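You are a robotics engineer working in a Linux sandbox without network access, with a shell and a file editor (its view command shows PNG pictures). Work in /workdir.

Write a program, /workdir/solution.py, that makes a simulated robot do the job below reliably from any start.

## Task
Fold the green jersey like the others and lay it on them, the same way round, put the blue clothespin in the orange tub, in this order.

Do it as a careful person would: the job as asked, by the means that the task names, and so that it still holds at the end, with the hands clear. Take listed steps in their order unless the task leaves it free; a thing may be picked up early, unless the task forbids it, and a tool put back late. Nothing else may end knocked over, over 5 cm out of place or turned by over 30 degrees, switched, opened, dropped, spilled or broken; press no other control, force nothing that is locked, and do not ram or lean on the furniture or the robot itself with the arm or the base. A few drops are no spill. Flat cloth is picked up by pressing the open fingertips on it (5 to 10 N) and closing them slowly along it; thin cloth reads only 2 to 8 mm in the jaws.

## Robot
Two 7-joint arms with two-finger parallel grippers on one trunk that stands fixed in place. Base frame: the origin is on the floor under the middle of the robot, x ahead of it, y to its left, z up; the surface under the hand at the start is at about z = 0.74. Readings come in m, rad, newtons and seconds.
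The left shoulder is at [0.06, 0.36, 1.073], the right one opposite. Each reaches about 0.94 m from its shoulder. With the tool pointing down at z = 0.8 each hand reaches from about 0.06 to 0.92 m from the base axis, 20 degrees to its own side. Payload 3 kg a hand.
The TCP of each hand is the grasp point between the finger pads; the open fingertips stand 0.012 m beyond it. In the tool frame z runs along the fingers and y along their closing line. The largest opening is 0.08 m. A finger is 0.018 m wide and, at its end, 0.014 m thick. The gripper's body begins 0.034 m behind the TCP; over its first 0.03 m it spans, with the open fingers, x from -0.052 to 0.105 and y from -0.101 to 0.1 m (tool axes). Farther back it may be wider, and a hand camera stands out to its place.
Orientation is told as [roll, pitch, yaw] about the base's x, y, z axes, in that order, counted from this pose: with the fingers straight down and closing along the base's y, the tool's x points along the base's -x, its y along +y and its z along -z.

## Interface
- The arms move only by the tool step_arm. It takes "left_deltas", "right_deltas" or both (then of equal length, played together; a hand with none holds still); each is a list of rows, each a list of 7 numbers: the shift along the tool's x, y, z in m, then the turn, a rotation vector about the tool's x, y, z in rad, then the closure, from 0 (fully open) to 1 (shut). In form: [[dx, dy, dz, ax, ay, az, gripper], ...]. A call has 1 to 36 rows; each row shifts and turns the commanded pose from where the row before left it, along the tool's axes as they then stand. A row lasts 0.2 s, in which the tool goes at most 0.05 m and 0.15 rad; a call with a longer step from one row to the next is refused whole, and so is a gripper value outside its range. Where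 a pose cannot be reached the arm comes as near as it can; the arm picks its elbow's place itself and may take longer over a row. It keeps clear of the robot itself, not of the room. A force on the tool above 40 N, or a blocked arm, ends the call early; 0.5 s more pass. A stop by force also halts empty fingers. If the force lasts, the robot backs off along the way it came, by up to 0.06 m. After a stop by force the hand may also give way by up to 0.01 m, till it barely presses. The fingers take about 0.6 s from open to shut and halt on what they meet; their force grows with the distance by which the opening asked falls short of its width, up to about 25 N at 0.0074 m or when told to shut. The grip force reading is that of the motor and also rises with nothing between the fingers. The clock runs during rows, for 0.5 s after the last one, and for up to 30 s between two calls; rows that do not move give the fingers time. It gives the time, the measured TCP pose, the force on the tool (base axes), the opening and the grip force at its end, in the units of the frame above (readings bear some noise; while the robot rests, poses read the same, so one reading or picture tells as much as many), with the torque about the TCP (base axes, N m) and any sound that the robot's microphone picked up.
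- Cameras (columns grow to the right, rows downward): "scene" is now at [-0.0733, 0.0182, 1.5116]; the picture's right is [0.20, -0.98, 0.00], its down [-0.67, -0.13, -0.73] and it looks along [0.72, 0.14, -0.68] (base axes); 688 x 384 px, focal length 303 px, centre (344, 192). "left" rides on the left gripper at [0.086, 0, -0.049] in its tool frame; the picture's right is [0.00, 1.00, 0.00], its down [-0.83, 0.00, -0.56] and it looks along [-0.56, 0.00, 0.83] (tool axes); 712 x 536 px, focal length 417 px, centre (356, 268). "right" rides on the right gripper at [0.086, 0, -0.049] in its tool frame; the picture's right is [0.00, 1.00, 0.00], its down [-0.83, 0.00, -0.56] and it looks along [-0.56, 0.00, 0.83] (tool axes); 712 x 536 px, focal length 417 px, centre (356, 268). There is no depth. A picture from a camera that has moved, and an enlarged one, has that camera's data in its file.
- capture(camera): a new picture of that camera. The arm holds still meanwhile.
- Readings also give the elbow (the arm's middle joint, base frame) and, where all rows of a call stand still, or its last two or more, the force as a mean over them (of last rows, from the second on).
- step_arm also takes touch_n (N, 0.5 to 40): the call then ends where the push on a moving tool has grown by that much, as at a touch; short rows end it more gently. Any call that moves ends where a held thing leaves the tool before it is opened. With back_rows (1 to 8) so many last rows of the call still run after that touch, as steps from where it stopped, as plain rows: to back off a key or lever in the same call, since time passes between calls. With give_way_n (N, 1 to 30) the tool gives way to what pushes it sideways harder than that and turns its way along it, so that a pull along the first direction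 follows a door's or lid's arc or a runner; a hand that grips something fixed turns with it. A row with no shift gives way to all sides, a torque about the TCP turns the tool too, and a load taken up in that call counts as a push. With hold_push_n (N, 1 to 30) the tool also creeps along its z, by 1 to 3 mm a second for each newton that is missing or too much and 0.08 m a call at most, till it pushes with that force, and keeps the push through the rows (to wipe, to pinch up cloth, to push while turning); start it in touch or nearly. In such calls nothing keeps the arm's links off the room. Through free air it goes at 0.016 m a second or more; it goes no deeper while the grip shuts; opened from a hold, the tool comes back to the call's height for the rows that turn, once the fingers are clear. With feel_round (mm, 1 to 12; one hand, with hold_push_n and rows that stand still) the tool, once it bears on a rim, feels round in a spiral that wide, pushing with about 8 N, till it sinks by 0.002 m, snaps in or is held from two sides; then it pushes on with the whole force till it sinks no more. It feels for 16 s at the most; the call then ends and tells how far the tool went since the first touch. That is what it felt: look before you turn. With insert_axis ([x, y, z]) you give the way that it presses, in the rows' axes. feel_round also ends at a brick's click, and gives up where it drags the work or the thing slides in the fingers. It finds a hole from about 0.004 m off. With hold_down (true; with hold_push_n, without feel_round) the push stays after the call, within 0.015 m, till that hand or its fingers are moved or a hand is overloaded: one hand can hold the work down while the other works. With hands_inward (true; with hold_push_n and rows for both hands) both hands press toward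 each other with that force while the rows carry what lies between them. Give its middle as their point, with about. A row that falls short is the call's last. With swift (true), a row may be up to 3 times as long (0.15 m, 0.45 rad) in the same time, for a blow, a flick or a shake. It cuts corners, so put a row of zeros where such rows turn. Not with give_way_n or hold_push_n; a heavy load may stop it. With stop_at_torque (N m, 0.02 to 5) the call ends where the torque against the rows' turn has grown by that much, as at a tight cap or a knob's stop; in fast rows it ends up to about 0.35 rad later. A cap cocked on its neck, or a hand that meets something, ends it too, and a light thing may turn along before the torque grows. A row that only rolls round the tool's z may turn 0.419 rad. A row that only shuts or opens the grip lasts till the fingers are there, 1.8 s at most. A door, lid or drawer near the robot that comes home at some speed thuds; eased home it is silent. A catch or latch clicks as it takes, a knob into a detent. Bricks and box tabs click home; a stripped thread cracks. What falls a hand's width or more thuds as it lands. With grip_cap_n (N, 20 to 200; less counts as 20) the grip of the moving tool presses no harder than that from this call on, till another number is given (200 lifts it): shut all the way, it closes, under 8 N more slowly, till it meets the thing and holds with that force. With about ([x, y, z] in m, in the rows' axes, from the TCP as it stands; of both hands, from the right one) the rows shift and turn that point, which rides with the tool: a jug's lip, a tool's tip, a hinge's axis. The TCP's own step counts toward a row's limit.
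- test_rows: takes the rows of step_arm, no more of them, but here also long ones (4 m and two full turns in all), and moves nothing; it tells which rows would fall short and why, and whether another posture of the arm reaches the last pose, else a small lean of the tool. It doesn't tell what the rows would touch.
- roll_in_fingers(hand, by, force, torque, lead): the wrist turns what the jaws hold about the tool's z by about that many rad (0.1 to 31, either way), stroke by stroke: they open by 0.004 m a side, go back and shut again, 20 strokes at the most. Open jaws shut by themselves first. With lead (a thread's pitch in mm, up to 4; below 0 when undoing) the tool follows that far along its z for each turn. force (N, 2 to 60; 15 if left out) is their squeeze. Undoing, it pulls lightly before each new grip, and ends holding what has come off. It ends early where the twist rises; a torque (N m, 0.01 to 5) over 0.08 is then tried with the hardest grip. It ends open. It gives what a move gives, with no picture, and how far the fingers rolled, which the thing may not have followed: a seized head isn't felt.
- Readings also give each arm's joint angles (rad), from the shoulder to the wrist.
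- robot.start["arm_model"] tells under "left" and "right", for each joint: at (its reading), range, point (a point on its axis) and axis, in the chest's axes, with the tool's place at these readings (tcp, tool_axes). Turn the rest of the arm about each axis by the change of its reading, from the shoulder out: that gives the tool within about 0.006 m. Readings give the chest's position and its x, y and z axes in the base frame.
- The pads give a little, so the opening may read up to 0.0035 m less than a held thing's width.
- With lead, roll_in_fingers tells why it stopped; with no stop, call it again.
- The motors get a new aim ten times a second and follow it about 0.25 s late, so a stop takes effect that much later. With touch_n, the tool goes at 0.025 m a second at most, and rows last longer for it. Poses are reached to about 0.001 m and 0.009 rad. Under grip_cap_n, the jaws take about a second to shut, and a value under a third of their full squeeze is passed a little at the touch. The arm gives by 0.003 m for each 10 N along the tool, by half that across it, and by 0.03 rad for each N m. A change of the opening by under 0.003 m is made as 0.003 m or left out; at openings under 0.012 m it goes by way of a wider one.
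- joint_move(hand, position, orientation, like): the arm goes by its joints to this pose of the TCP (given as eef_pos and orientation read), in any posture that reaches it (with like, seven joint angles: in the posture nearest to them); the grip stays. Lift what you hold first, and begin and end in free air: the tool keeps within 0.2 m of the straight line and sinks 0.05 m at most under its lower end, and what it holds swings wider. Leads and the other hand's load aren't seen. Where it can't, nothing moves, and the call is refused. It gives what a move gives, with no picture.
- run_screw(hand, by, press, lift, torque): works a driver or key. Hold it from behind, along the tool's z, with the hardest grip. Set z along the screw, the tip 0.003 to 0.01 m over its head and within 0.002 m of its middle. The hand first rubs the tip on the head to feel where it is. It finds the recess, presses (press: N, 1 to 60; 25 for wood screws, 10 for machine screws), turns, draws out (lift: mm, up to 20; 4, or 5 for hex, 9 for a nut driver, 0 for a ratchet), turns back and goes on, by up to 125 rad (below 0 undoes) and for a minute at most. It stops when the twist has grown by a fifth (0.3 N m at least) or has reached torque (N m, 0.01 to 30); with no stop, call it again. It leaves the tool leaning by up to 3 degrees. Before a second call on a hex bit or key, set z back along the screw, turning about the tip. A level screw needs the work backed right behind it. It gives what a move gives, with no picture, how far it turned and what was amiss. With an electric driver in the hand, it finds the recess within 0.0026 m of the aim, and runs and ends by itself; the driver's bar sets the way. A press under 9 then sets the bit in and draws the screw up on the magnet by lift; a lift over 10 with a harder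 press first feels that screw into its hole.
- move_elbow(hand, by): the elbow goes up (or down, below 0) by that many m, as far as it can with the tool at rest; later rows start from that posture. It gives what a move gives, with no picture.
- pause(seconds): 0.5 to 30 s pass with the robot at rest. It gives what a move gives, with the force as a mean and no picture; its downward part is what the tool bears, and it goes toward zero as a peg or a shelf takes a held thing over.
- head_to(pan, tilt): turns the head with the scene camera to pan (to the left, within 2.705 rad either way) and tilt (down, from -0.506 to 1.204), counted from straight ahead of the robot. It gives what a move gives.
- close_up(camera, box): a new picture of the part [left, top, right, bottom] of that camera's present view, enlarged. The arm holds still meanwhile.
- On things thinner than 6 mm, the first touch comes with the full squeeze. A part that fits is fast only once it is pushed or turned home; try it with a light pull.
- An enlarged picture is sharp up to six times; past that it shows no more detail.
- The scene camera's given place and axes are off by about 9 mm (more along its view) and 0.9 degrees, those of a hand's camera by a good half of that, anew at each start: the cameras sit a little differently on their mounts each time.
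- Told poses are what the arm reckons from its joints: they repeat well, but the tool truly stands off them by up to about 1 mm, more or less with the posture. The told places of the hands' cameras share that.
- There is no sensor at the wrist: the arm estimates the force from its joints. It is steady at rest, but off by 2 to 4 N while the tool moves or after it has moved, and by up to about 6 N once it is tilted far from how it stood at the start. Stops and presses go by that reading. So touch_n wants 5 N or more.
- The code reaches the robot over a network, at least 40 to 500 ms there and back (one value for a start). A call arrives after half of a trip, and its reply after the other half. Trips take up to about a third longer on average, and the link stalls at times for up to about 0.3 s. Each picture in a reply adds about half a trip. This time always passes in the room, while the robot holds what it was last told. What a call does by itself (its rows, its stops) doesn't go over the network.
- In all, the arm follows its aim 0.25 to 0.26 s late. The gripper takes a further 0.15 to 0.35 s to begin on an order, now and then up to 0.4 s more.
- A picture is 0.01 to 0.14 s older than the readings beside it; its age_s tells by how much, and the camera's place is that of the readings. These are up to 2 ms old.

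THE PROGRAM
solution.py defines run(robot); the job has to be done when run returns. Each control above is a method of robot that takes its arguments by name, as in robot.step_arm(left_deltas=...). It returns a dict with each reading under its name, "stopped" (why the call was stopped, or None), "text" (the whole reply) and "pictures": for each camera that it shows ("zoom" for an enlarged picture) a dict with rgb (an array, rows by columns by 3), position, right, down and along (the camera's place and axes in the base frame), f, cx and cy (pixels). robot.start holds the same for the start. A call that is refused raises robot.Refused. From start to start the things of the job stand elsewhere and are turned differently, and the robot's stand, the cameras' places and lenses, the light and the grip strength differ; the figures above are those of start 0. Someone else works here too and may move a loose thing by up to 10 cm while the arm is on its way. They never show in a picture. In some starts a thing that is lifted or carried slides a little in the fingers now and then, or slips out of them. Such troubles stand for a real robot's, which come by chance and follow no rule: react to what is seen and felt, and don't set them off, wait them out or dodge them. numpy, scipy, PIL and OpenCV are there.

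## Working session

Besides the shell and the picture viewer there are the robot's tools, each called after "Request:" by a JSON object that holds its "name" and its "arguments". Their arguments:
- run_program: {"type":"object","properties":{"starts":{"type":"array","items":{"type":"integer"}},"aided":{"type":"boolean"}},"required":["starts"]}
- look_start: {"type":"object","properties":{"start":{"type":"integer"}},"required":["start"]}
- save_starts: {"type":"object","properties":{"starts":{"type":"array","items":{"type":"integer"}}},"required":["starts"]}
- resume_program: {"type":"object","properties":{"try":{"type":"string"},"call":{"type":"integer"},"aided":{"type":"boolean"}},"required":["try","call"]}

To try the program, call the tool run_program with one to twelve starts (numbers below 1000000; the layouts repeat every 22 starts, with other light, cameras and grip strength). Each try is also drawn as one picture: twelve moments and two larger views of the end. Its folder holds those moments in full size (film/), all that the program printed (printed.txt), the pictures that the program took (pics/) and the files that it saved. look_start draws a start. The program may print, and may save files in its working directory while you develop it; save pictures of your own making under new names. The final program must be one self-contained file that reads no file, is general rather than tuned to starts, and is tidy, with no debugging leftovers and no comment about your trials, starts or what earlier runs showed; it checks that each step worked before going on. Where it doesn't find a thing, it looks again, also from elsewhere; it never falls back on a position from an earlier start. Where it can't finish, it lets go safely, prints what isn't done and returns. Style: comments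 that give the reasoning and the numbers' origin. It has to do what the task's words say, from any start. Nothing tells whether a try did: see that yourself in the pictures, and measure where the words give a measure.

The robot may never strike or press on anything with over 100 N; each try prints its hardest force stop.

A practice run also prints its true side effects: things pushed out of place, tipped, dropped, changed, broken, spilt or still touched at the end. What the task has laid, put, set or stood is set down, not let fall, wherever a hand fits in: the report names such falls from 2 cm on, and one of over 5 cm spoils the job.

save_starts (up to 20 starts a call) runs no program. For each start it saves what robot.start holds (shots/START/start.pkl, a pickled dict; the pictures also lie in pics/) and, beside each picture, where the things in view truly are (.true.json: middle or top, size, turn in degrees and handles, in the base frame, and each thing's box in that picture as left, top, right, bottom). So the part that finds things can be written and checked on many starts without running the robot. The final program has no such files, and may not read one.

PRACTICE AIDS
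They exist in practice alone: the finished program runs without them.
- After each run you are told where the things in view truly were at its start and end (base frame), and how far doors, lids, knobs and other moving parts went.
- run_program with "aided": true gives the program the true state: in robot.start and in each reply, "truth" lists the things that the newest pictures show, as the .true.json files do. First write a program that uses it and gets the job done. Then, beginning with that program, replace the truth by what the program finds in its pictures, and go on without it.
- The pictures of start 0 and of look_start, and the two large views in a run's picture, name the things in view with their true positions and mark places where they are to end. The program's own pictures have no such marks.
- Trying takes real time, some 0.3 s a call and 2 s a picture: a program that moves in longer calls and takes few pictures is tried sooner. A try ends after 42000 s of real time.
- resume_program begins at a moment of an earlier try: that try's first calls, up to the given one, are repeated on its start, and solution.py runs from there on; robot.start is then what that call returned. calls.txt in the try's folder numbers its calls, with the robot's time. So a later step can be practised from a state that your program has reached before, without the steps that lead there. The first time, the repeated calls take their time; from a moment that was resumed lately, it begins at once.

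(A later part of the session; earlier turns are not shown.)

```bash
cd /workdir; cat src/b_job.py
```

```text
# ---------------------------------------------------------------------------- the job

# The small things: colour, size, top, and how they are gripped (height of the TCP, opening,
# least reading when held). The tub is taken by a long wall, above the pin that lies in it.
Kind = namedtuple('Kind', 'name colour size top grip_z opening least')
TUB = Kind('the orange tub', 'orange', TUB_SIZE, TUB_TOP, TUB_TOP - 0.002, 0.036, 0.0015)
PIN = Kind('the blue clothespin', 'blue', PIN_SIZE, PIN_TOP, TABLE + 0.016, 0.045, 0.008)

FLAT_LENGTH = COLLAR[1]
ACROSS = {'left': -90, 'right': 90}     # jaws close along x, with the cameras on the outside
HANG = np.array([0.66, 0.04, 1.48])     # the jersey, 0.56 m from tip to tip, hangs clear of all


class Job:
    def __init__(self, robot):
        self.robot, self.arms = robot, Arms(robot)
        self.pan = robot.start['head pan, tilt'][0]
        self.scene_error = np.zeros(2)  # of the scene camera, in parts of its focal length
        self.seen = {}                  # kind: where it was seen last
        self.tub_home = None            # set while the tub stands aside
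        self.heap = self.pile = None

    # ------------------------------------------------------------------------ finding things

    def scene(self, box):
        picture = self.arms.picture('scene', box)
        picture['cx'] += picture['f'] * self.scene_error[0]
        picture['cy'] += picture['f'] * self.scene_error[1]
        return picture

    def overview(self, pan):
        self.robot.head_to(pan=float(pan), tilt=0.62)
        return self.scene([114, 62, 574, 322])

    def views(self):
        """Pictures of the whole table: from the head first, then from either hand."""
        self.arms.rest()
        for turn in (0, 0.4, -0.4):
            yield self.overview(self.pan + turn)
        for hand in HANDS:
            for y in (0.6, 0.2):
                yield self.arms.look(hand, np.array([0.7, y * SIDE[hand]]), ACROSS[hand])
            self.arms.rest([hand])

    def search(self, find, name, first=None):
        """What find makes of the first picture, or else of any other; and that picture."""
        for source in ([first] if first else [], self.views()):
            for picture in source:
                found = find(picture)
                if found is not None:
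                    return found, picture
        raise Setback(f'{name} was not found')

    def finder(self, kind, near, within):
        return lambda picture: find_thing(picture, kind.colour, kind.size, kind.top, near, within,
                                          self.pile)

    def locate_heap(self):
        def find(picture):
            found = outlines(footprint(picture, 'green', TABLE + 0.005, TABLE + 0.025))
            return found[0] if found and area(found[0]) > 0.01 else None
        self.heap = rectangle(self.search(find, 'the green jersey')[0])

    def locate_pile(self):
        """Looks at the pile from close by; gives the picture."""
        for _ in range(3):
            picture = self.arms.look('right', self.pile.origin, 90)
            pile = find_pile(picture)
            if pile is None:
                self.pile = self.search(find_pile, 'the pile')[0]
                continue
            moved, self.pile = distance(pile.origin, self.pile.origin), pile
            if moved < 0.04:
                return picture
        raise Setback('the pile was not seen clearly')

    def survey(self):
        self.locate_heap()
        self.pan = np.arctan2(self.heap.origin[1], self.heap.origin[0] + 0.07)
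        view = self.overview(self.pan)
        rough, seen_in = self.search(find_pile, 'the pile', view)
        self.pile = rough
        close = self.locate_pile()
        # The hand camera is the truer one, so the pile serves to set the scene camera right.
        error = (pixel(seen_in, [*rough.origin, PILE_TOP])
                 - pixel(seen_in, [*self.pile.origin, PILE_TOP])) / seen_in['f']
        if seen_in is view and np.linalg.norm(error) < 0.045:
            self.scene_error = error
            view['cx'] += view['f'] * error[0]
            view['cy'] += view['f'] * error[1]
        x, y = self.heap.origin
        self.front = table_edge(close, (x - 0.08, self.pile.origin[1] + 0.35), 0, -1, 0.4)
        self.ends = [table_edge(view, (x, y + 0.2 * way), 1, way, 0.36) for way in (-1, 1)]
        for kind in (TUB, PIN):
            self.seen[kind] = self.search(self.finder(kind, self.heap.origin, 0.7), kind.name,
                                          view)[0]
        # The hands reach equally well with the hem at y = -0.24. It moves right, as far as the
        # left hand allows, to leave the tub room on the table; and it keeps clear of the pile.
        self.hem = max(np.clip(self.ends[1] - 0.66, -0.34, -0.24),
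                       self.pile.corners()[:, 1].max() + 0.04)
        self.arms.rest(['right'])

    # ------------------------------------------------------------------------ tub and pin

    @staticmethod
    def grip_on(kind, thing, hand):
        """Where and in which posture this hand grips the thing; None where it is too far."""
        spot = thing.origin
        if kind is TUB:
            walls = thing.world([[side * (TUB_SIZE[1] - TUB_WALL) / 2, 0] for side in (-1, 1)])
            spot = walls[np.argmin(distance(walls, SHOULDER[hand][:2]))]
        at = np.r_[spot, kind.grip_z]
        pose = reaching(hand, at, wrap(thing.yaw, bearing(hand, at), 180))
        if np.hypot(*pose[1:]) > 10:
            pose = gripping(hand, at, thing.yaw, 45) if kind is PIN else None
        return None if pose is None else (at, pose)

    def hand_for(self, thing):
        return min(HANDS, key=lambda hand: distance(thing.origin, SHOULDER[hand][:2]))

    def inspect(self, kind, hand):
        """Looks at the thing from just above, till it lies where it was thought to lie."""
        for _ in range(4):
            guess = self.seen[kind]
            yaw = wrap(guess.yaw, bearing(hand, guess.origin), 180)
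            picture = self.arms.look(hand, guess.origin, yaw, 0.2 if kind is TUB else 0.16)
            thing = self.finder(kind, guess.origin, 0.15)(picture)
            self.seen[kind] = thing or self.search(self.finder(kind, guess.origin, 0.4),
                                                   kind.name)[0]
            if thing and distance(thing.origin, guess.origin) < 0.02:
                return picture
        raise Setback(f'{kind.name} was not seen clearly')

    def take(self, kind, hand):
        """Grips the thing gently; gives the place of the grip."""
        for _ in range(3):
            self.inspect(kind, hand)
            grip = self.grip_on(kind, self.seen[kind], hand)
            if grip is None:
                raise Setback(f'{kind.name} is out of reach')
            at, pose = grip
            self.arms.move({hand: [To(at + [0, 0, 0.04], pose, kind.opening)]}, grip_cap_n=20)
            if not self.arms.move({hand: [To(at, rows=4)]}, touch_n=10):
                self.arms.move({hand: [To(gap=0)]})
                if self.arms.gap(hand) > kind.least:
                    return at
            self.arms.release([hand], kind.opening)
        raise Setback(f'{kind.name} could not be gripped')

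    def carry(self, kind, hand, goal):
        """Takes the thing and sets it down with its middle at the goal. It is carried just clear
        of the table, or of what lies in the way, so that a slip does no harm."""
        for _ in range(3):
            at = self.take(kind, hand)
            thing = self.seen[kind]
            way = polyline([thing.origin, goal])
            others = [(self.heap, HEAP_TOP), (self.pile, PILE_TOP + 0.03)]
            others += [(seen, other.top) for other, seen in self.seen.items() if other is not kind]
            lift = 0.006 + max([0] + [top - TABLE + 0.01 for other, top in others if other and
                                      other.clearance(way).min() < kind.size[0] / 2 + 0.025])
            end = at + [*(goal - thing.origin), 0]
            try:
                self.arms.move({hand: [To(at + [0, 0, lift], rows=2),
                                       To(end + [0, 0, lift], rows=2 + len(way) // 8),
                                       To(end + [0, 0, 0.006]), To(end, rows=2)]})
            except Setback:
                self.seen[kind] = Frame(thing.origin + (self.arms.at(hand) - at)[:2], thing.yaw,
                                        thing.size)
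                self.let_go()
                continue
            self.arms.release([hand], kind.opening)
            self.seen[kind] = Frame(goal, thing.yaw, thing.size)
            self.inspect(kind, hand)
            if distance(self.seen[kind].origin, goal) < 0.02:
                return
        raise Setback(f'{kind.name} could not be moved')

    def parking(self, kind):
        """A hand and the nearest place for a thing that is off the folding ground and the way to
        the pile; None if it lies clear already."""
        thing = self.seen[kind]
        low = self.pile.corners()[:, 1].min() - 0.06
        high = self.hem + FLAT_LENGTH + 0.04
        reach = np.ptp(thing.corners(), axis=0) / 2
        if not low - reach[1] < thing.origin[1] < high + reach[1] + 0.03:
            return None
        grid = np.mgrid[self.front + 0.09:0.86:0.02, self.ends[0] + 0.045:self.ends[1] - 0.045:0.005]
        spots = grid.reshape(2, -1).T
        room = np.maximum(low - spots[:, 1], spots[:, 1] - high) - reach[1]
        free = room > 0
        for other, seen in self.seen.items():
            if other is not kind:       # with room for the open fingers beside either
                free &= seen.clearance(spots) > kind.size[0] / 2 + 0.045
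        cost = distance(spots, thing.origin) - 3 * np.minimum(room, 0.06)
        for spot in spots[free][np.argsort(cost[free])]:
            for hand in sorted(HANDS, key=lambda hand: distance(spot, SHOULDER[hand][:2])):
                grip = self.grip_on(kind, thing, hand)
                if grip and in_reach(hand, grip[0] + [*(spot - thing.origin), 0], grip[1]) \
                        and distance(spot, SHOULDER[hand][:2]) < 0.78:
                    return hand, spot
        raise Setback(f'there is no room to put {kind.name} aside')

    def clear_table(self):
        """The jersey needs more room than there is between the pile and the tub."""
        for kind in (TUB, PIN):
            plan = self.parking(kind)
            if plan:
                self.inspect(kind, plan[0])
                plan = self.parking(kind)
            if plan:
                if kind is TUB:
                    self.tub_home = plan[0], self.seen[TUB].origin
                self.carry(kind, *plan)
        self.arms.rest()
        for hand in HANDS:      # cloth wants the full grip again
            self.arms.move({hand: [To(self.arms.at(hand) + [0, 0, 0.005])]}, grip_cap_n=200)

    def return_tub(self):
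        if self.tub_home:
            self.carry(TUB, *self.tub_home)
            self.tub_home = None

    def pin_into_tub(self):
        hand = self.hand_for(Frame((self.seen[TUB].origin + self.seen[PIN].origin) / 2, 0))
        for _ in range(3):
            # The pin goes lengthwise into the half of the tub that the other pin leaves free.
            picture = self.inspect(TUB, hand)
            tub = self.seen[TUB]
            if self.pin_is_in(picture):
                return
            yellow = tub.local(places(footprint(picture, 'yellow', PIN_TOP)))
            yellow = yellow[np.all(abs(yellow) < np.array(TUB_SIZE[::-1]) / 2 - TUB_WALL, axis=1)]
            spot = tub.world([-0.011 * np.sign(yellow[:, 0].mean()) if len(yellow) else 0, 0])
            at = self.take(PIN, hand)
            pose = posture(wrap(tub.yaw, bearing(hand, spot), 180))
            over, floor = TUB_TOP + 0.035, PIN.grip_z + 0.004
            try:
                self.arms.move({hand: [To([*at[:2], over], rows=2), To([*spot, over], pose, rows=6),
                                       To([*spot, TUB_TOP + 0.022], rows=2)]})
                self.arms.move({hand: [To([*spot, floor], rows=8)]}, touch_n=5)
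                if self.arms.at(hand)[2] > floor + 0.016:
                    raise Setback('the pin came down on the rim')
                self.arms.release([hand], self.arms.gap(hand) + 0.008)
            except Setback:
                if self.arms.holds(hand):
                    self.arms.move({hand: [To([*spot, over]), To([*at[:2], over]), To(at, rows=4)]})
                self.let_go()
        if not self.pin_is_in(self.inspect(TUB, hand)):
            raise Setback('the clothespin did not go into the tub')

    def pin_is_in(self, picture):
        blue = self.seen[TUB].local(places(footprint(picture, 'blue', PIN_TOP)))
        inside = np.all(abs(blue) < np.array(TUB_SIZE[::-1]) / 2 - TUB_WALL / 2, axis=1)
        return inside.sum() * CELL ** 2 > 0.3 * np.prod(PIN_SIZE)

    def let_go(self):
        """Lowers what a hand still holds till it touches, opens, and lifts the hands."""
        for hand in HANDS:
            if self.arms.holds(hand):
                x, y, z = self.arms.at(hand)
                x = max(x, self.front + 0.08)
                self.arms.move({hand: [To([x, y, z + 0.01]), To([x, y, min(z + 0.01, 0.88)],
                                       reaching(hand, [x, y, TABLE], self.arms.pose(hand)[0]))]})
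                self.arms.move({hand: [To([x, y, TABLE + 0.016])]}, touch_n=6)
        self.arms.release(HANDS, 0.045)

    # ------------------------------------------------------------------------ unfolding

    def cloth(self, pictures, z=TABLE + 0.005):
        """The jersey's outline and print. Of two pictures, each serves for its own end."""
        mask = footprint(pictures[0], 'green', z)
        if len(pictures) == 2:
            middle = (pictures[0]['position'][1] + pictures[1]['position'][1]) / 2
            column = int((MAP_CORNER[1] - middle) / CELL)
            mask[:, column:] = footprint(pictures[1], 'green', z)[:, column:]
        found = outlines(mask)
        if not found or area(found[0]) < 0.01:
            raise Setback('the jersey is not where it should be')
        return found[0], lettering(mask, found[0])

    def from_above(self, x, y, apart=0.24, z=TABLE + 0.005):
        ways = {}
        for hand in HANDS:
            at = [x, y + apart * SIDE[hand], 1.05]
            ways[hand] = [To(at, reaching(hand, at, ACROSS[hand]), OPEN)]
        self.arms.move(ways)
        return self.cloth([self.arms.picture(hand) for hand in HANDS], z)

    def take_tip(self):
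        """The left hand pinches the jersey's leftmost tip. Where that is too far for it, the
        right hand draws the tip nearer first."""
        tip = self.heap.origin + [0, np.ptp(self.heap.corners()[:, 1]) / 2]
        for _ in range(6):
            hand = 'left' if distance(tip, SHOULDER['left'][:2]) < 0.84 else 'right'
            yaw = -70 if hand == 'left' else -90
            outline = self.cloth([self.arms.look(hand, tip - [0, 0.02], yaw, 0.24)])[0]
< truncated lines 299-404 >
...corner = self.arms.at('right')[:2]
        if share < 0.75 or distance(jersey.world(HEM_CORNER), corner) > 0.15:
            raise Setback('the shoulder was not found')
        shoulder = outline[np.argmin(distance(outline, jersey.world(SHOULDER_HOLD)))]
        spot = shoulder - 0.018 * heading(jersey.yaw)
        pose = gripping('left', [*spot, TABLE + 0.011], jersey.yaw, 90)
        if pose is None:
            raise Setback('the shoulder is out of reach')
        self.arms.pinch({'left': (spot, pose)}, 0.04)
        # The hold turns 50 degrees to the left from here; the hand turns along as far as it can.
        yaws = {'left': -90 if pose[0] < -60 else pose[0] + (0 if pose[0] < 0 else -20), 'right': 90}
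        self.hold_up(yaws, spot)

    def hold_up(self, yaws, spot):
        ys = {'left': self.hem + 0.40, 'right': self.hem + 0.015}
        ways = self.sweep(ys, yaws, [(self.front - 0.04, 1.2, 6), (self.front - 0.04, 1.2, 2)])
        ways['left'][0] = ways['left'][0]._replace(at=np.add(ways['left'][0].at, [0, -0.04, 0]))
        over = [0.62, ys['left'] - 0.085, 1.0]
        self.arms.move({
            'left': [To([*spot, 0.83], rows=2), To(over, reaching('left', over, yaws['left']))]
                    + ways['left'],
            'right': [To(), To([0.58, ys['right'] - 0.01, 1.0], posture(90))] + ways['right']})
        self.lay_away(ys, yaws, max(0.845, self.front + 0.31))

    def flat_jersey(self):
        """The frame of the jersey (origin in the middle of the hem) lying flat, print up."""
        for _ in range(3):
            outline, white = self.from_above(0.69, self.hem + 0.235)
            shape = polyline([SEAM, COLLAR, NECK] + [mirrored(p) for p in
                             (COLLAR, SEAM, CUFF_TOP, CUFF_LOW, ARMPIT, HEM_CORNER)]
                             + [HEM_CORNER, ARMPIT])
            guess = Frame((outline[:, 0].max() - 0.18, outline[:, 1].min()), 90)
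            jersey, share = match(shape, outline, [guess], self.front)
            if share < 0.6:
                break
            uv = jersey.local(outline)
            if share > 0.8 and len(white) > 500:
                return jersey, uv
            # Print down, or not smooth: turn it over by its near side.
            u = max(-0.155, self.front + 0.036 - jersey.origin[0])
            self.turn_over(jersey, uv, u, max(0.845, self.front + 0.31))
        raise Setback('the jersey did not come to lie flat')

    # ------------------------------------------------------------------------ folding

    def turn_over(self, jersey, uv, u, far):
        """Pinches both ends of a lengthwise line, lifts, and lays the jersey down turned over. The
        strip on the near side of that line hangs down behind and ends folded on top."""
        low, high = crossings(uv, 0, u)
        spots = {'left': jersey.world((u, high - 0.022)), 'right': jersey.world((u, low + 0.021))}
        self.arms.pinch({hand: (spots[hand], posture(ACROSS[hand] + jersey.yaw - 90))
                         for hand in HANDS})
        ys = {'right': self.hem + 0.02, 'left': self.hem + 0.02 + distance(*spots.values())}
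        ways = self.sweep(ys, ACROSS, [(self.front - 0.01, 1.0, 5), (self.front - 0.04, 1.16, 4)])
        self.arms.move({hand: [To([*(spots[hand] - [0.02, 0]), 0.83], rows=3)] + ways[hand]
                        for hand in HANDS})
        self.lay_away(ys, ACROSS, far)

    def fold_far_side(self):
        jersey, uv = self.flat_jersey()
        self.turn_over(jersey, uv, -self.width / 2, max(0.86, self.front + 0.32))

    def fold_near_side(self):
        outline = self.from_above(0.69, self.hem + 0.235)[0]
        shape = polyline([COLLAR, NECK] + [mirrored(p) for p in
                         (COLLAR, SEAM, CUFF_TOP, CUFF_LOW, ARMPIT, HEM_CORNER)] + [(0.09, 0)])
        guess = Frame((outline[:, 0].max() - self.width / 2, outline[:, 1].min()), 90)
        jersey, share = match(shape, outline, [guess], self.front)
        slope, offset = edge_line(jersey.local(outline), 1, 0.05, 0.41)
        if share < 0.7 or abs(slope) > 0.08 or abs(offset + 0.46 * slope - self.width / 2) > 0.02:
            raise Setback('the first side fold is crooked')
        # From here on u counts from the crease.
        crease = Frame(jersey.world((offset, 0)), jersey.yaw - np.degrees(slope))
        uv = crease.local(outline)
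        corner = uv[np.argmin(uv.sum(axis=1))]
        u = max(uv[:, 0].min() + 0.022, self.front + 0.028 - crease.world((0, 0.33))[0])
        sleeve = np.array([u, np.mean(crossings(uv[uv[:, 1] > 0.2], 0, u))])
        holds = {'left': sleeve, 'right': corner + [0.014, 0.018]}
        self.arms.pinch({hand: (crease.world(holds[hand]), posture(ACROSS[hand] + crease.yaw - 90))
                         for hand in HANDS})
        # The jersey is drawn toward the robot first, so that both hands can reach its far side.
        drawn = Frame((self.front + 0.02 + self.width, crease.origin[1]), 90)
        ways = {}
        for hand, (u, v) in holds.items():
            radius = -self.width - u
            way = [To([*crease.world((u - 0.01, v)), 0.77], rows=2),
                   To([*drawn.world((u, v)), 0.772], posture(ACROSS[hand]), rows=6)]
            for turn in np.radians([40, 75, 105, 135]):
                # Cloth in the jaws and in the bend shortens the flap by about 0.025 m.
                place = drawn.world((-self.width - (radius - 0.025 * turn / np.pi) * np.cos(turn), v))
                way.append(To([*place, 0.757 + max(0.025, 0.75 * radius * np.sin(turn))], rows=2))
            short, z = (0.022, 0.772) if hand == 'left' else (0.028, 0.765)
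            ways[hand] = way + [To([*drawn.world((radius - self.width - short, v)), z], rows=2)]
        self.arms.move(ways)
        self.arms.release(HANDS)

    def strip(self):
        """The frame of the jersey folded lengthwise (origin in the middle of the hem), and its
        outline in that frame."""
        outline = self.from_above(self.front + 0.13, self.hem + 0.235, z=TABLE + 0.008)[0]
        rough = Frame((outline[:, 0].mean(), outline[:, 1].min()), 90)
        near, far = (np.array(edge_line(rough.local(outline), side, 0.05, 0.42)) for side in (-1, 1))
        slope, offset = (near + far) / 2
        strip = Frame(rough.world((offset, 0)), 90 - np.degrees(slope))
        uv = strip.local(outline)
        strip.origin = strip.world((0, np.median([crossings(uv, 0, u)[0] for u in
                                                  np.linspace(-0.07, 0.07, 9)])))
        uv = strip.local(outline)
        widths = np.polyval(far - near, [0.0, 0.45])
        if abs(widths - self.width).max() > 0.028 or abs(uv[:, 1].max() - FLAT_LENGTH) > 0.03:
            raise Setback('the second side fold is crooked')
        return strip, uv

    def take_shoulders(self, strip, uv):
        """Pinches both corners of the collar end. The hands are close together here: the right
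        one comes in low from the robot's side, under the left arm."""
        near, far = crossings(uv, 1, 0.41)
        holds = {hand: np.array([u, crossings(uv, 0, u)[1] - 0.017])
                 for hand, u in (('left', far - 0.017), ('right', near + 0.017))}
        spots = {hand: strip.world(holds[hand]) for hand in HANDS}
        toward = strip.yaw - 90
        poses = {'left': posture(toward + 170), 'right': posture(toward + 180, 35, toward)}
        for turn in range(0, 50, 5):
            if not in_reach('right', [*spots['right'], TABLE + 0.012], poses['right']):
                poses['right'] = posture(toward + 180 + turn, 35, toward + turn)
        self.arms.move({'left': [To([*spots['left'], 0.95], poses['left'], 0.04)],
                        'right': [To([spots['right'][0] - 0.06, -0.15, 0.95], poses['right'], 0.04)]})
        self.arms.move({'left': [To([*spots['left'], 0.81])]})
        self.arms.pinch({hand: (spots[hand], poses[hand]) for hand in HANDS})
        return holds, poses

    def fold_in_half(self):
        strip, uv = self.strip()
        holds, poses = self.take_shoulders(strip, uv)
        held, length = np.mean([v for _, v in holds.values()]), uv[:, 1].max()

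        def through(path):
            ways = {hand: [] for hand in HANDS}
            for v, z, rows in path:
                for hand, (u, own) in holds.items():
                    at = [*strip.world((u, v + own - held)), z]
                    pose = posture(strip.yaw + 90, 35, strip.yaw - 90)
                    if hand == 'left':
                        pose = reaching(hand, at, within_turn(hand, at, poses[hand][0]))
                    elif v > held - 0.05:
                        pose = poses[hand]
                    ways[hand].append(To(at, pose, rows=rows))
            self.arms.move(ways)

        # Lifting the collar end by 0.2 m draws the hem 0.1 m after it. It is drawn on till the
        # left hand can reach it, at y = -0.11.
        pull = max(0.0, -0.11 - strip.origin[1] - 0.10)
        hem = 0.10 + pull
        through([(held - 0.005, 0.80, 3), (held, 0.95, 6), (held + pull, 0.95, 1 + int(pull / 0.025)),
                 (hem + length / 2, 0.935, 5), (hem + 0.15, 0.905, 4)])
        hem = self.hem_under_hands(strip, hem)
        end = hem + length - held + 0.012
        through([(end + 0.05, 0.85, 4), (end + 0.012, 0.80, 3), (end, 0.775, 3)])
        self.arms.release(HANDS)
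        x, y = strip.world((0, hem + length / 4))
        self.arms.move({'right': [To([self.arms.at('right')[0] - 0.03, y - 0.3, 0.98])],
                        'left': [To([self.arms.at('left')[0] + 0.01, y, 0.93])]})
        return self.bundle(x, y, strip.yaw - 180)

    def hem_under_hands(self, strip, expected):
        mask = footprint(self.arms.picture('right'), 'green', TABLE + 0.006)
        uv = strip.local(places(mask))
        uv = uv[(abs(uv[:, 0]) < 0.07) & (abs(uv[:, 1] - expected) < 0.07)]
        if len(uv) < 200:
            return expected
        return np.median([crossings(uv, 0, u)[0] for u in np.linspace(-0.06, 0.03, 9)])

    def bundle(self, x, y, yaw):
        """The rectangle of the folded jersey on the table, with v toward its collar."""
        outline = self.from_above(x, y, 0.2, TABLE + 0.012)[0]
        bundle = squared(outline, yaw)
        if abs(bundle.size - self.pile.size).max() > 0.04:
            raise Setback('the jersey is not folded to the size of the others')
        return bundle

    # ------------------------------------------------------------------------ onto the pile

    def slide_onto_pile(self, bundle, rise=0.085, advance=0.0):
        """Draws the bundle by its right side, first round on the table and then up onto the pile.

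        Drawn at one point, it turns about a pivot beyond its middle and then trails straight
        behind the hand. The point is chosen so that it trails the same way round as the pile.
        """
        self.locate_pile()
        pile, hold = self.pile, np.array([bundle.size[0] / 2 - 0.016, 0.0])
        for _ in range(4):
            # A plate's centre of percussion: its squared radius of gyration over the arm.
            pivot = -hold * np.sum(bundle.size ** 2) / 12 / np.sum(hold ** 2)
            way = pile.local(pile.origin + pile.world(pivot) - bundle.world(pivot))
            hold[1] = np.clip(hold[0] * way[1] / way[0], -0.08, 0.08)
        turn = wrap(pile.yaw - bundle.yaw)
        spot = bundle.world(hold)
        end = np.r_[pile.world(hold - [0.008, 0]), PILE_TOP + 0.017]
        last = gripping('right', end, pile.yaw, 40, upright=6)
        if last is None:
            raise Setback('the pile is out of reach')
        first = within_turn('right', spot, wrap(bundle.yaw, last[0] - turn, 180))
        self.arms.move({'right': [To([*spot, 0.93], posture(first), 0.045)]})
        self.arms.pinch({'right': (spot, posture(first))}, 0.045, 0.004)

        arm, start = distance(hold, pivot), angle(spot - bundle.world(pivot))
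        centre, path = bundle.world(pivot), []
        steps = int(abs(turn) / 8) + 1
        for part in np.linspace(0, 1, steps + 1)[1:]:
            centre = centre + advance / steps * heading(start + part * turn)
            path.append((centre + arm * heading(start + part * turn), part))
        path += [(xy, 1.0) for xy in polyline([path[-1][0], end[:2]], 0.025)[1:]]
        ways = []
        for xy, part in path:
            # High enough for the drooping corners while they cross the pile's side, low after.
            inside = pile.local(xy)[0] + pile.size[0] / 2
            z = np.interp(inside, [-0.11, -0.02, 0.06, 0.16, 0.19],
                          [TABLE + 0.024, TABLE + rise, TABLE + rise, end[2] + 0.008, end[2]])
            near = np.clip(1 - distance(xy, end[:2]) / 0.3, 0, 1) ** 0.3
            pose = np.r_[within_turn('right', xy, first + part * (last[0] - first)), near * last[1:]]
            ways.append(To([*xy, z], pose))
        self.draw([To([*spot, TABLE + 0.022], rows=2)] + ways + [To(end, last)], steps)
        self.arms.move({'right': [To(gap=0.04), To(end + [0, 0, 0.07], rows=3)]})

    def draw(self, ways, steps):
        self.arms.move({'right': ways})

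    def check_on_pile(self):
        picture = self.arms.look('right', self.pile.origin, 90)
        laid = squared(self.cloth([picture], PILE_TOP + 0.012)[0], self.pile.yaw)
        return laid

    def fold_and_lay(self):
        self.width = self.pile.size[0] - 0.006
        self.spread()
        self.fold_far_side()
        self.fold_near_side()
        self.slide_onto_pile(self.fold_in_half())
        self.check_on_pile()
        self.heap = None


def squared(outline, yaw):
    """The rectangle that an outline's four sides keep to, with v near this heading."""
    rough = rectangle(outline)
    frame = Frame(rough.origin, wrap(rough.yaw, yaw, 90))
    slopes = [edge_line(frame.local(outline), side, -0.09, 0.08)[0] for side in (-1, 1)]
    frame = Frame(rough.origin, frame.yaw - np.degrees(np.mean(slopes)))
    uv = frame.local(outline)
    left, right = np.median([crossings(uv, 1, v) for v in np.linspace(-0.09, 0.08, 18)], axis=0)
    ends = np.array([crossings(uv, 0, u) for u in np.linspace(-0.08, 0.08, 17)])
    low, high = np.median(ends[:, 0]), np.percentile(ends[:, 1], 80)
    return Frame(frame.world(((left + right) / 2, (low + high) / 2)), frame.yaw,
                 np.array([right - left, high - low]))


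def run(robot):
    job = Job(robot)
    steps = [('find the things', job.survey), ('make room', job.clear_table),
             ('fold the jersey and lay it on the pile', job.fold_and_lay),
             ('put the tub back', job.return_tub), ('put the clothespin in the tub', job.pin_into_tub)]
    for number, (name, step) in enumerate(steps):
        try:
            step()
        except (Setback, robot.Refused) as trouble:
            print(f'Not done: {"; ".join(name for name, _ in steps[number:])} ({trouble}).')
            job.let_go()
            break
    job.arms.rest()
```

```bash
cd /workdir; cat src/c_dev.py src/d_air.py; ls runs | tail -30
```

```text
# ============================================================================ development only
import os, time, traceback, re
LOG = open('log.txt', 'w')
def log(*a):
    print(*[np.round(x, 3).tolist() if isinstance(x, (np.ndarray, float, np.floating)) else x for x in a], file=LOG, flush=True)
Frame.__repr__ = lambda s: f'F({s.origin[0]:.3f},{s.origin[1]:.3f} {s.yaw:.1f}' + ('' if s.size is None else f' {s.size[0]:.3f}x{s.size[1]:.3f}') + ')'
class Spy:
    def __init__(s, r): s.r, s.start, s.Refused, s.n, s.truth = r, r.start, r.Refused, 0, {}; s.note(r.start)
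    def note(s, r):
        for t in r.get('truth') or []: s.truth[t['name']] = t
    def __getattr__(s, name):
        def call(**k):
            t = time.time(); s.n += 1; r = getattr(s.r, name)(**k); s.note(r)
            who = [f.name for f in traceback.extract_stack() if f.name not in ('call', 'move', 'run', '<module>', 'wrapped', 'picture', '<lambda>', '<listcomp>')][-2:]
            msg = f'#{s.n} {"/".join(who)} {name if name != "step_arm" else ""} {k.get("camera", "")} real {time.time() - t:.0f} t {r.get("t")}'
            if name == 'step_arm':
                for h in HANDS:
                    if h + '_deltas' in k: msg += f' | {h[0]} n{len(k[h + "_deltas"])} {r[h + "_eef_pos"]} F{r[h + "_force"]} gap {r[h + "_finger_gap"]}'
                extra = [l[:230] for l in r['text'].split('\n') if l and not l.startswith(('t:', 'left_', 'right_', 'chest', 'head', 'left joints', 'right joints'))]
                if r['stopped'] or extra: msg += f' !! {r["stopped"]} {extra}'
            log(msg); return r
        return call
def spied(owner, name, show=lambda r: r):
    f = getattr(owner, name) if owner else globals()[name]
    def wrapped(*a, **k):
        r = f(*a, **k); log('  ', name, show(r)); return r
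    setattr(owner, name, wrapped) if owner else globals().__setitem__(name, wrapped)
for n in ('find_pile', 'find_thing', 'match', 'squared'): spied(None, n)
spied(None, 'table_edge', lambda r: round(r, 3))
spied(Job, 'parking'); spied(Job, 'hem_under_hands', lambda r: round(r, 3))
spied(Job, 'strip', lambda r: (r[0], [np.round(crossings(r[1], 1, v), 3).tolist() for v in (0.03, 0.24, 0.42)], round(r[1][:, 1].max(), 3)))
_low = Job.lowest_corner
def _lowest(self):
    r = _low(self); J = self.robot.truth.get('green soccer jersey')
    log('   lowest', r, 'true', min(J['own_corners'], key=lambda c: c[2]) if J else None); return r
Job.lowest_corner = _lowest
_cloth = Job.cloth; COUNT = [0]
def _save(self, pictures, z=TABLE + 0.005):
    img = redraw(pictures[0], np.ascontiguousarray(pictures[0]['rgb']), z)
    if len(pictures) == 2:
        c = int((MAP_CORNER[1] - (pictures[0]['position'][1] + pictures[1]['position'][1]) / 2) / CELL)
        img[:, c:] = redraw(pictures[1], np.ascontiguousarray(pictures[1]['rgb']), z)[:, c:]
    who = [f.name for f in traceback.extract_stack() if f.name not in ('_save', 'from_above', 'wrapped')][-1]
    COUNT[0] += 1
    try: r = _cloth(self, pictures, z); y = (r[0][:, 1].min() + r[0][:, 1].max()) / 2
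    except Setback: r = None; y = 0
    c = int(np.clip((MAP_CORNER[1] - y) / CELL - 150, 0, 700))
    cv2.imwrite(f'top{COUNT[0]:02d}_{who}.png', img[60:320, c:c + 300, ::-1])
    J = self.robot.truth.get('green soccer jersey')
    if J: log('   J', {k: J[k] for k in ('own_corners', 'neck', 'top_z', 'lies_open')})
    if r is None: raise Setback('the jersey is not where it should be')
    return r
Job.cloth = _save
_init = Setback.__init__
def _said(self, *a): log('SETBACK', *a); Exception.__init__(self, *a)
Setback.__init__ = _said
START = int(re.findall(r'\d+', os.getcwd())[-1])
_run = run
def run(robot):
    spy = Spy(robot)
    try: _run(spy)
    except Exception: log(traceback.format_exc()); raise
    log('end', {k: (t.get('centre'), t.get('yaw')) for k, t in spy.truth.items() if 'centre' in t})
# dry round: everything but the cloth; the two-hand postures are played in the air
def _air(self):
    self.width = self.pile.size[0] - 0.006
    log('PLAN hem', self.hem, 'front', self.front, 'ends', np.array(self.ends), 'pile', self.pile, 'scene error', self.scene_error)
    pinch = Arms.pinch
    def stop(a, spots, *r): log('   tip', {h: (s[0].round(3), s[1].round()) for h, s in spots.items()}); raise Setback('dry')
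    Arms.pinch = stop
    try: self.take_tip()
    except Setback: pass
    self.arms.rest()
Job.fold_and_lay = _air
006_start161
006_start183
006_start205
006_start227
006_start249
006_start29
006_start51
006_start7
006_start73
006_start95
007_start117
007_start139
007_start161
007_start183
007_start205
007_start29
007_start51
007_start7
007_start73
007_start95
008_start0
008_start1
008_start10
008_start11
008_start13
008_start14
008_start2
008_start20
008_start5
008_start8
```

```bash
cd /workdir; sed -n 290,410p src/b_job.py
```

```text
    def take_tip(self):
        """The left hand pinches the jersey's leftmost tip. Where that is too far for it, the
        right hand draws the tip nearer first."""
        tip = self.heap.origin + [0, np.ptp(self.heap.corners()[:, 1]) / 2]
        for _ in range(6):
            hand = 'left' if distance(tip, SHOULDER['left'][:2]) < 0.84 else 'right'
            yaw = -70 if hand == 'left' else -90
            outline = self.cloth([self.arms.look(hand, tip - [0, 0.02], yaw, 0.24)])[0]
            outline = outline[outline[:, 0] > self.front + 0.03]
            guess, tip = tip, outline[outline[:, 1] > outline[:, 1].max() - 0.003].mean(axis=0)
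            if distance(tip, guess) > 0.04:
                continue
            inward = angle(outline[distance(outline, tip) < 0.05].mean(axis=0) - tip)
            spot = tip + 0.017 * heading(inward)
            pose = gripping(hand, [*spot, TABLE + 0.011], inward, 75)
            self.arms.pinch({hand: (spot, pose)}, 0.045, 0.001)
            if hand == 'left':
                return spot
            tip = np.array([min(spot[0], 0.7), spot[1] + 0.2])
            self.arms.move({hand: [To([*spot, 0.78]), To([*tip, 0.79], rows=6), To([*tip, 0.76])]})
            self.arms.release([hand])
            self.arms.rest([hand])
        raise Setback('no tip of the jersey could be taken')

    def lowest_corner(self):
        """The lowest point of the hanging jersey. The right hand's camera tells its height and
        its x; the scene camera, square to that view, tells its y."""
        side = self.arms.picture('right')
        column, row = pixel(self.arms.picture('scene'), [*HANG[:2], 1.0])
        behind = self.scene([int(column) - 70, int(row) - 40, int(column) + 70, int(row) + 70])

        def lowest(picture, axis, level):
            mask = cv2.morphologyEx(np.uint8(coloured(picture, 'green')), cv2.MORPH_OPEN,
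                                    np.ones((3, 3)))
            points = sight(picture, np.argwhere(mask)[:, ::-1], axis, level)
            points = points[distance(points[:, :2], HANG[:2]) < 0.15]
            if len(points) < 300:
                raise Setback('the jersey does not hang from the hand')
            z = np.sort(points[:, 2])[10]
            return np.r_[points[points[:, 2] < z + 0.02, :2].mean(axis=0), z]

        y = lowest(behind, 0, lowest(side, 1, HANG[1])[0])[1]
        return lowest(side, 1, y)

    def take_diagonal(self):
        """Hangs the jersey by a tip and takes the corner that hangs lowest with the right hand.
        Gives the length of cloth between the hands."""
        spot = self.take_tip()
        self.robot.head_to(pan=0.0, tilt=0.6)
        level = posture(90, 75)
        self.arms.move({
            'left': [To([*spot, 0.85]), To([0.66, (spot[1] + HANG[1]) / 2, 1.1], posture(-40, 10)),
                     To(HANG, posture(-40, 50))],
            'right': [To(), To([0.58, -0.40, 1.14], posture(35, 15, 90)),
                      To([0.66, -0.26, 1.04], level, 0.065)]})
        along = tool_axes(level)[:, 2]
        for _ in range(3):
            for back in (0.10, 0.0):
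                # The pads close 0.02 m above the very tip, with the cloth well between them.
                at = self.lowest_corner() + [0, 0, 0.02] + (0.008 - back) * along
                if at[2] < 0.9:
                    raise Setback('the jersey hangs too low')
                self.arms.move({'right': [To(at, rows=3)] + ([] if back else [To(gap=0)])})
            if self.arms.holds('right'):
                return distance(self.arms.at('left'), self.arms.at('right'))
            self.arms.move({'right': [To(gap=0.065), To(at - 0.14 * along, rows=3)]})
        raise Setback('the hanging corner could not be caught')

    def sweep(self, ys, yaws, path):
        """Both hands, each at its own y, follow one path of (x, z, rows)."""
        ways = {hand: [] for hand in HANDS}
        for x, z, rows in path:
            for hand in HANDS:
                pose = reaching(hand, [x, ys[hand], z], yaws[hand])
                at = [x, ys[hand], max(z, TABLE + 0.012 + body_depth(pose))]
                ways[hand].append(To(at, pose, rows=rows))
        return ways

    def lay_away(self, ys, yaws, far):
        """Lowers the hanging jersey in front of the table and draws it over the front edge, which
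        smooths it; the side that faced the robot comes to lie on top."""
        near = self.front - 0.05
        self.arms.move(self.sweep(ys, yaws, [(near, 1.0, 4), (near + 0.09, 0.88, 4),
                                             (far - 0.1, 0.80, 6), (far, 0.768, 4)]))
        self.arms.release(HANDS)

    def spread(self):
        """From any heap to the jersey lying flat, held up by a shoulder and the hem corner below."""
        length = self.take_diagonal()
        if length < 0.46:       # from a cuff to the far hem corner is over 0.5 m
            raise Setback('the jersey was not taken by a tip')
        # Held by a cuff and the far hem corner, the jersey hangs doubled along that diagonal.
        # Laid toward the robot it shows its collar and the other shoulder.
        middle = np.clip(-0.04, self.hem + 0.235, self.hem + 0.27)
        ys = {hand: middle + SIDE[hand] * (length - 0.025) / 2 for hand in HANDS}
        slack = {hand: ys[hand] - 0.03 * SIDE[hand] for hand in HANDS}
        ways = self.sweep(slack, ACROSS, [(0.72, 1.14, 1)])
        near = 0.46 + 0.4 * (self.front - 0.51)
        rest = self.sweep(ys, ACROSS, [(0.72, 1.14, 2), (near + 0.36, 1.07, 4),
                                       (near + 0.16, 0.86, 7), (near, 0.80, 5)])
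        self.arms.move(ways)
        self.arms.move(rest)
        self.arms.move({'left': [To([self.front + 0.01, ys['left'] - 0.015, 0.79], rows=3),
                                 To(gap=0.03), To([self.front + 0.01, ys['left'], 0.86], rows=2),
                                 To([0.69, middle + 0.24, 1.05], posture(-90), OPEN)]})
        outline = self.cloth([self.arms.picture('left')])[0]
        guesses = []
        for yaw in (20, 45, 70):
            turn = Frame((0, 0), yaw)
            cuff = outline[np.argmax(outline @ turn.world((0.9, 0.44)))]
            guesses.append(Frame(cuff - turn.world(CUFF_TOP), yaw))
        shape = polyline([CUFF_LOW, CUFF_TOP, SEAM, COLLAR, NECK, mirrored(COLLAR)])
        jersey, share = match(shape, outline, guesses, self.front)
        corner = self.arms.at('right')[:2]
        if share < 0.75 or distance(jersey.world(HEM_CORNER), corner) > 0.15:
            raise Setback('the shoulder was not found')
        shoulder = outline[np.argmin(distance(outline, jersey.world(SHOULDER_HOLD)))]
        spot = shoulder - 0.018 * heading(jersey.yaw)
        pose = gripping('left', [*spot, TABLE + 0.011], jersey.yaw, 90)
        if pose is None:
```

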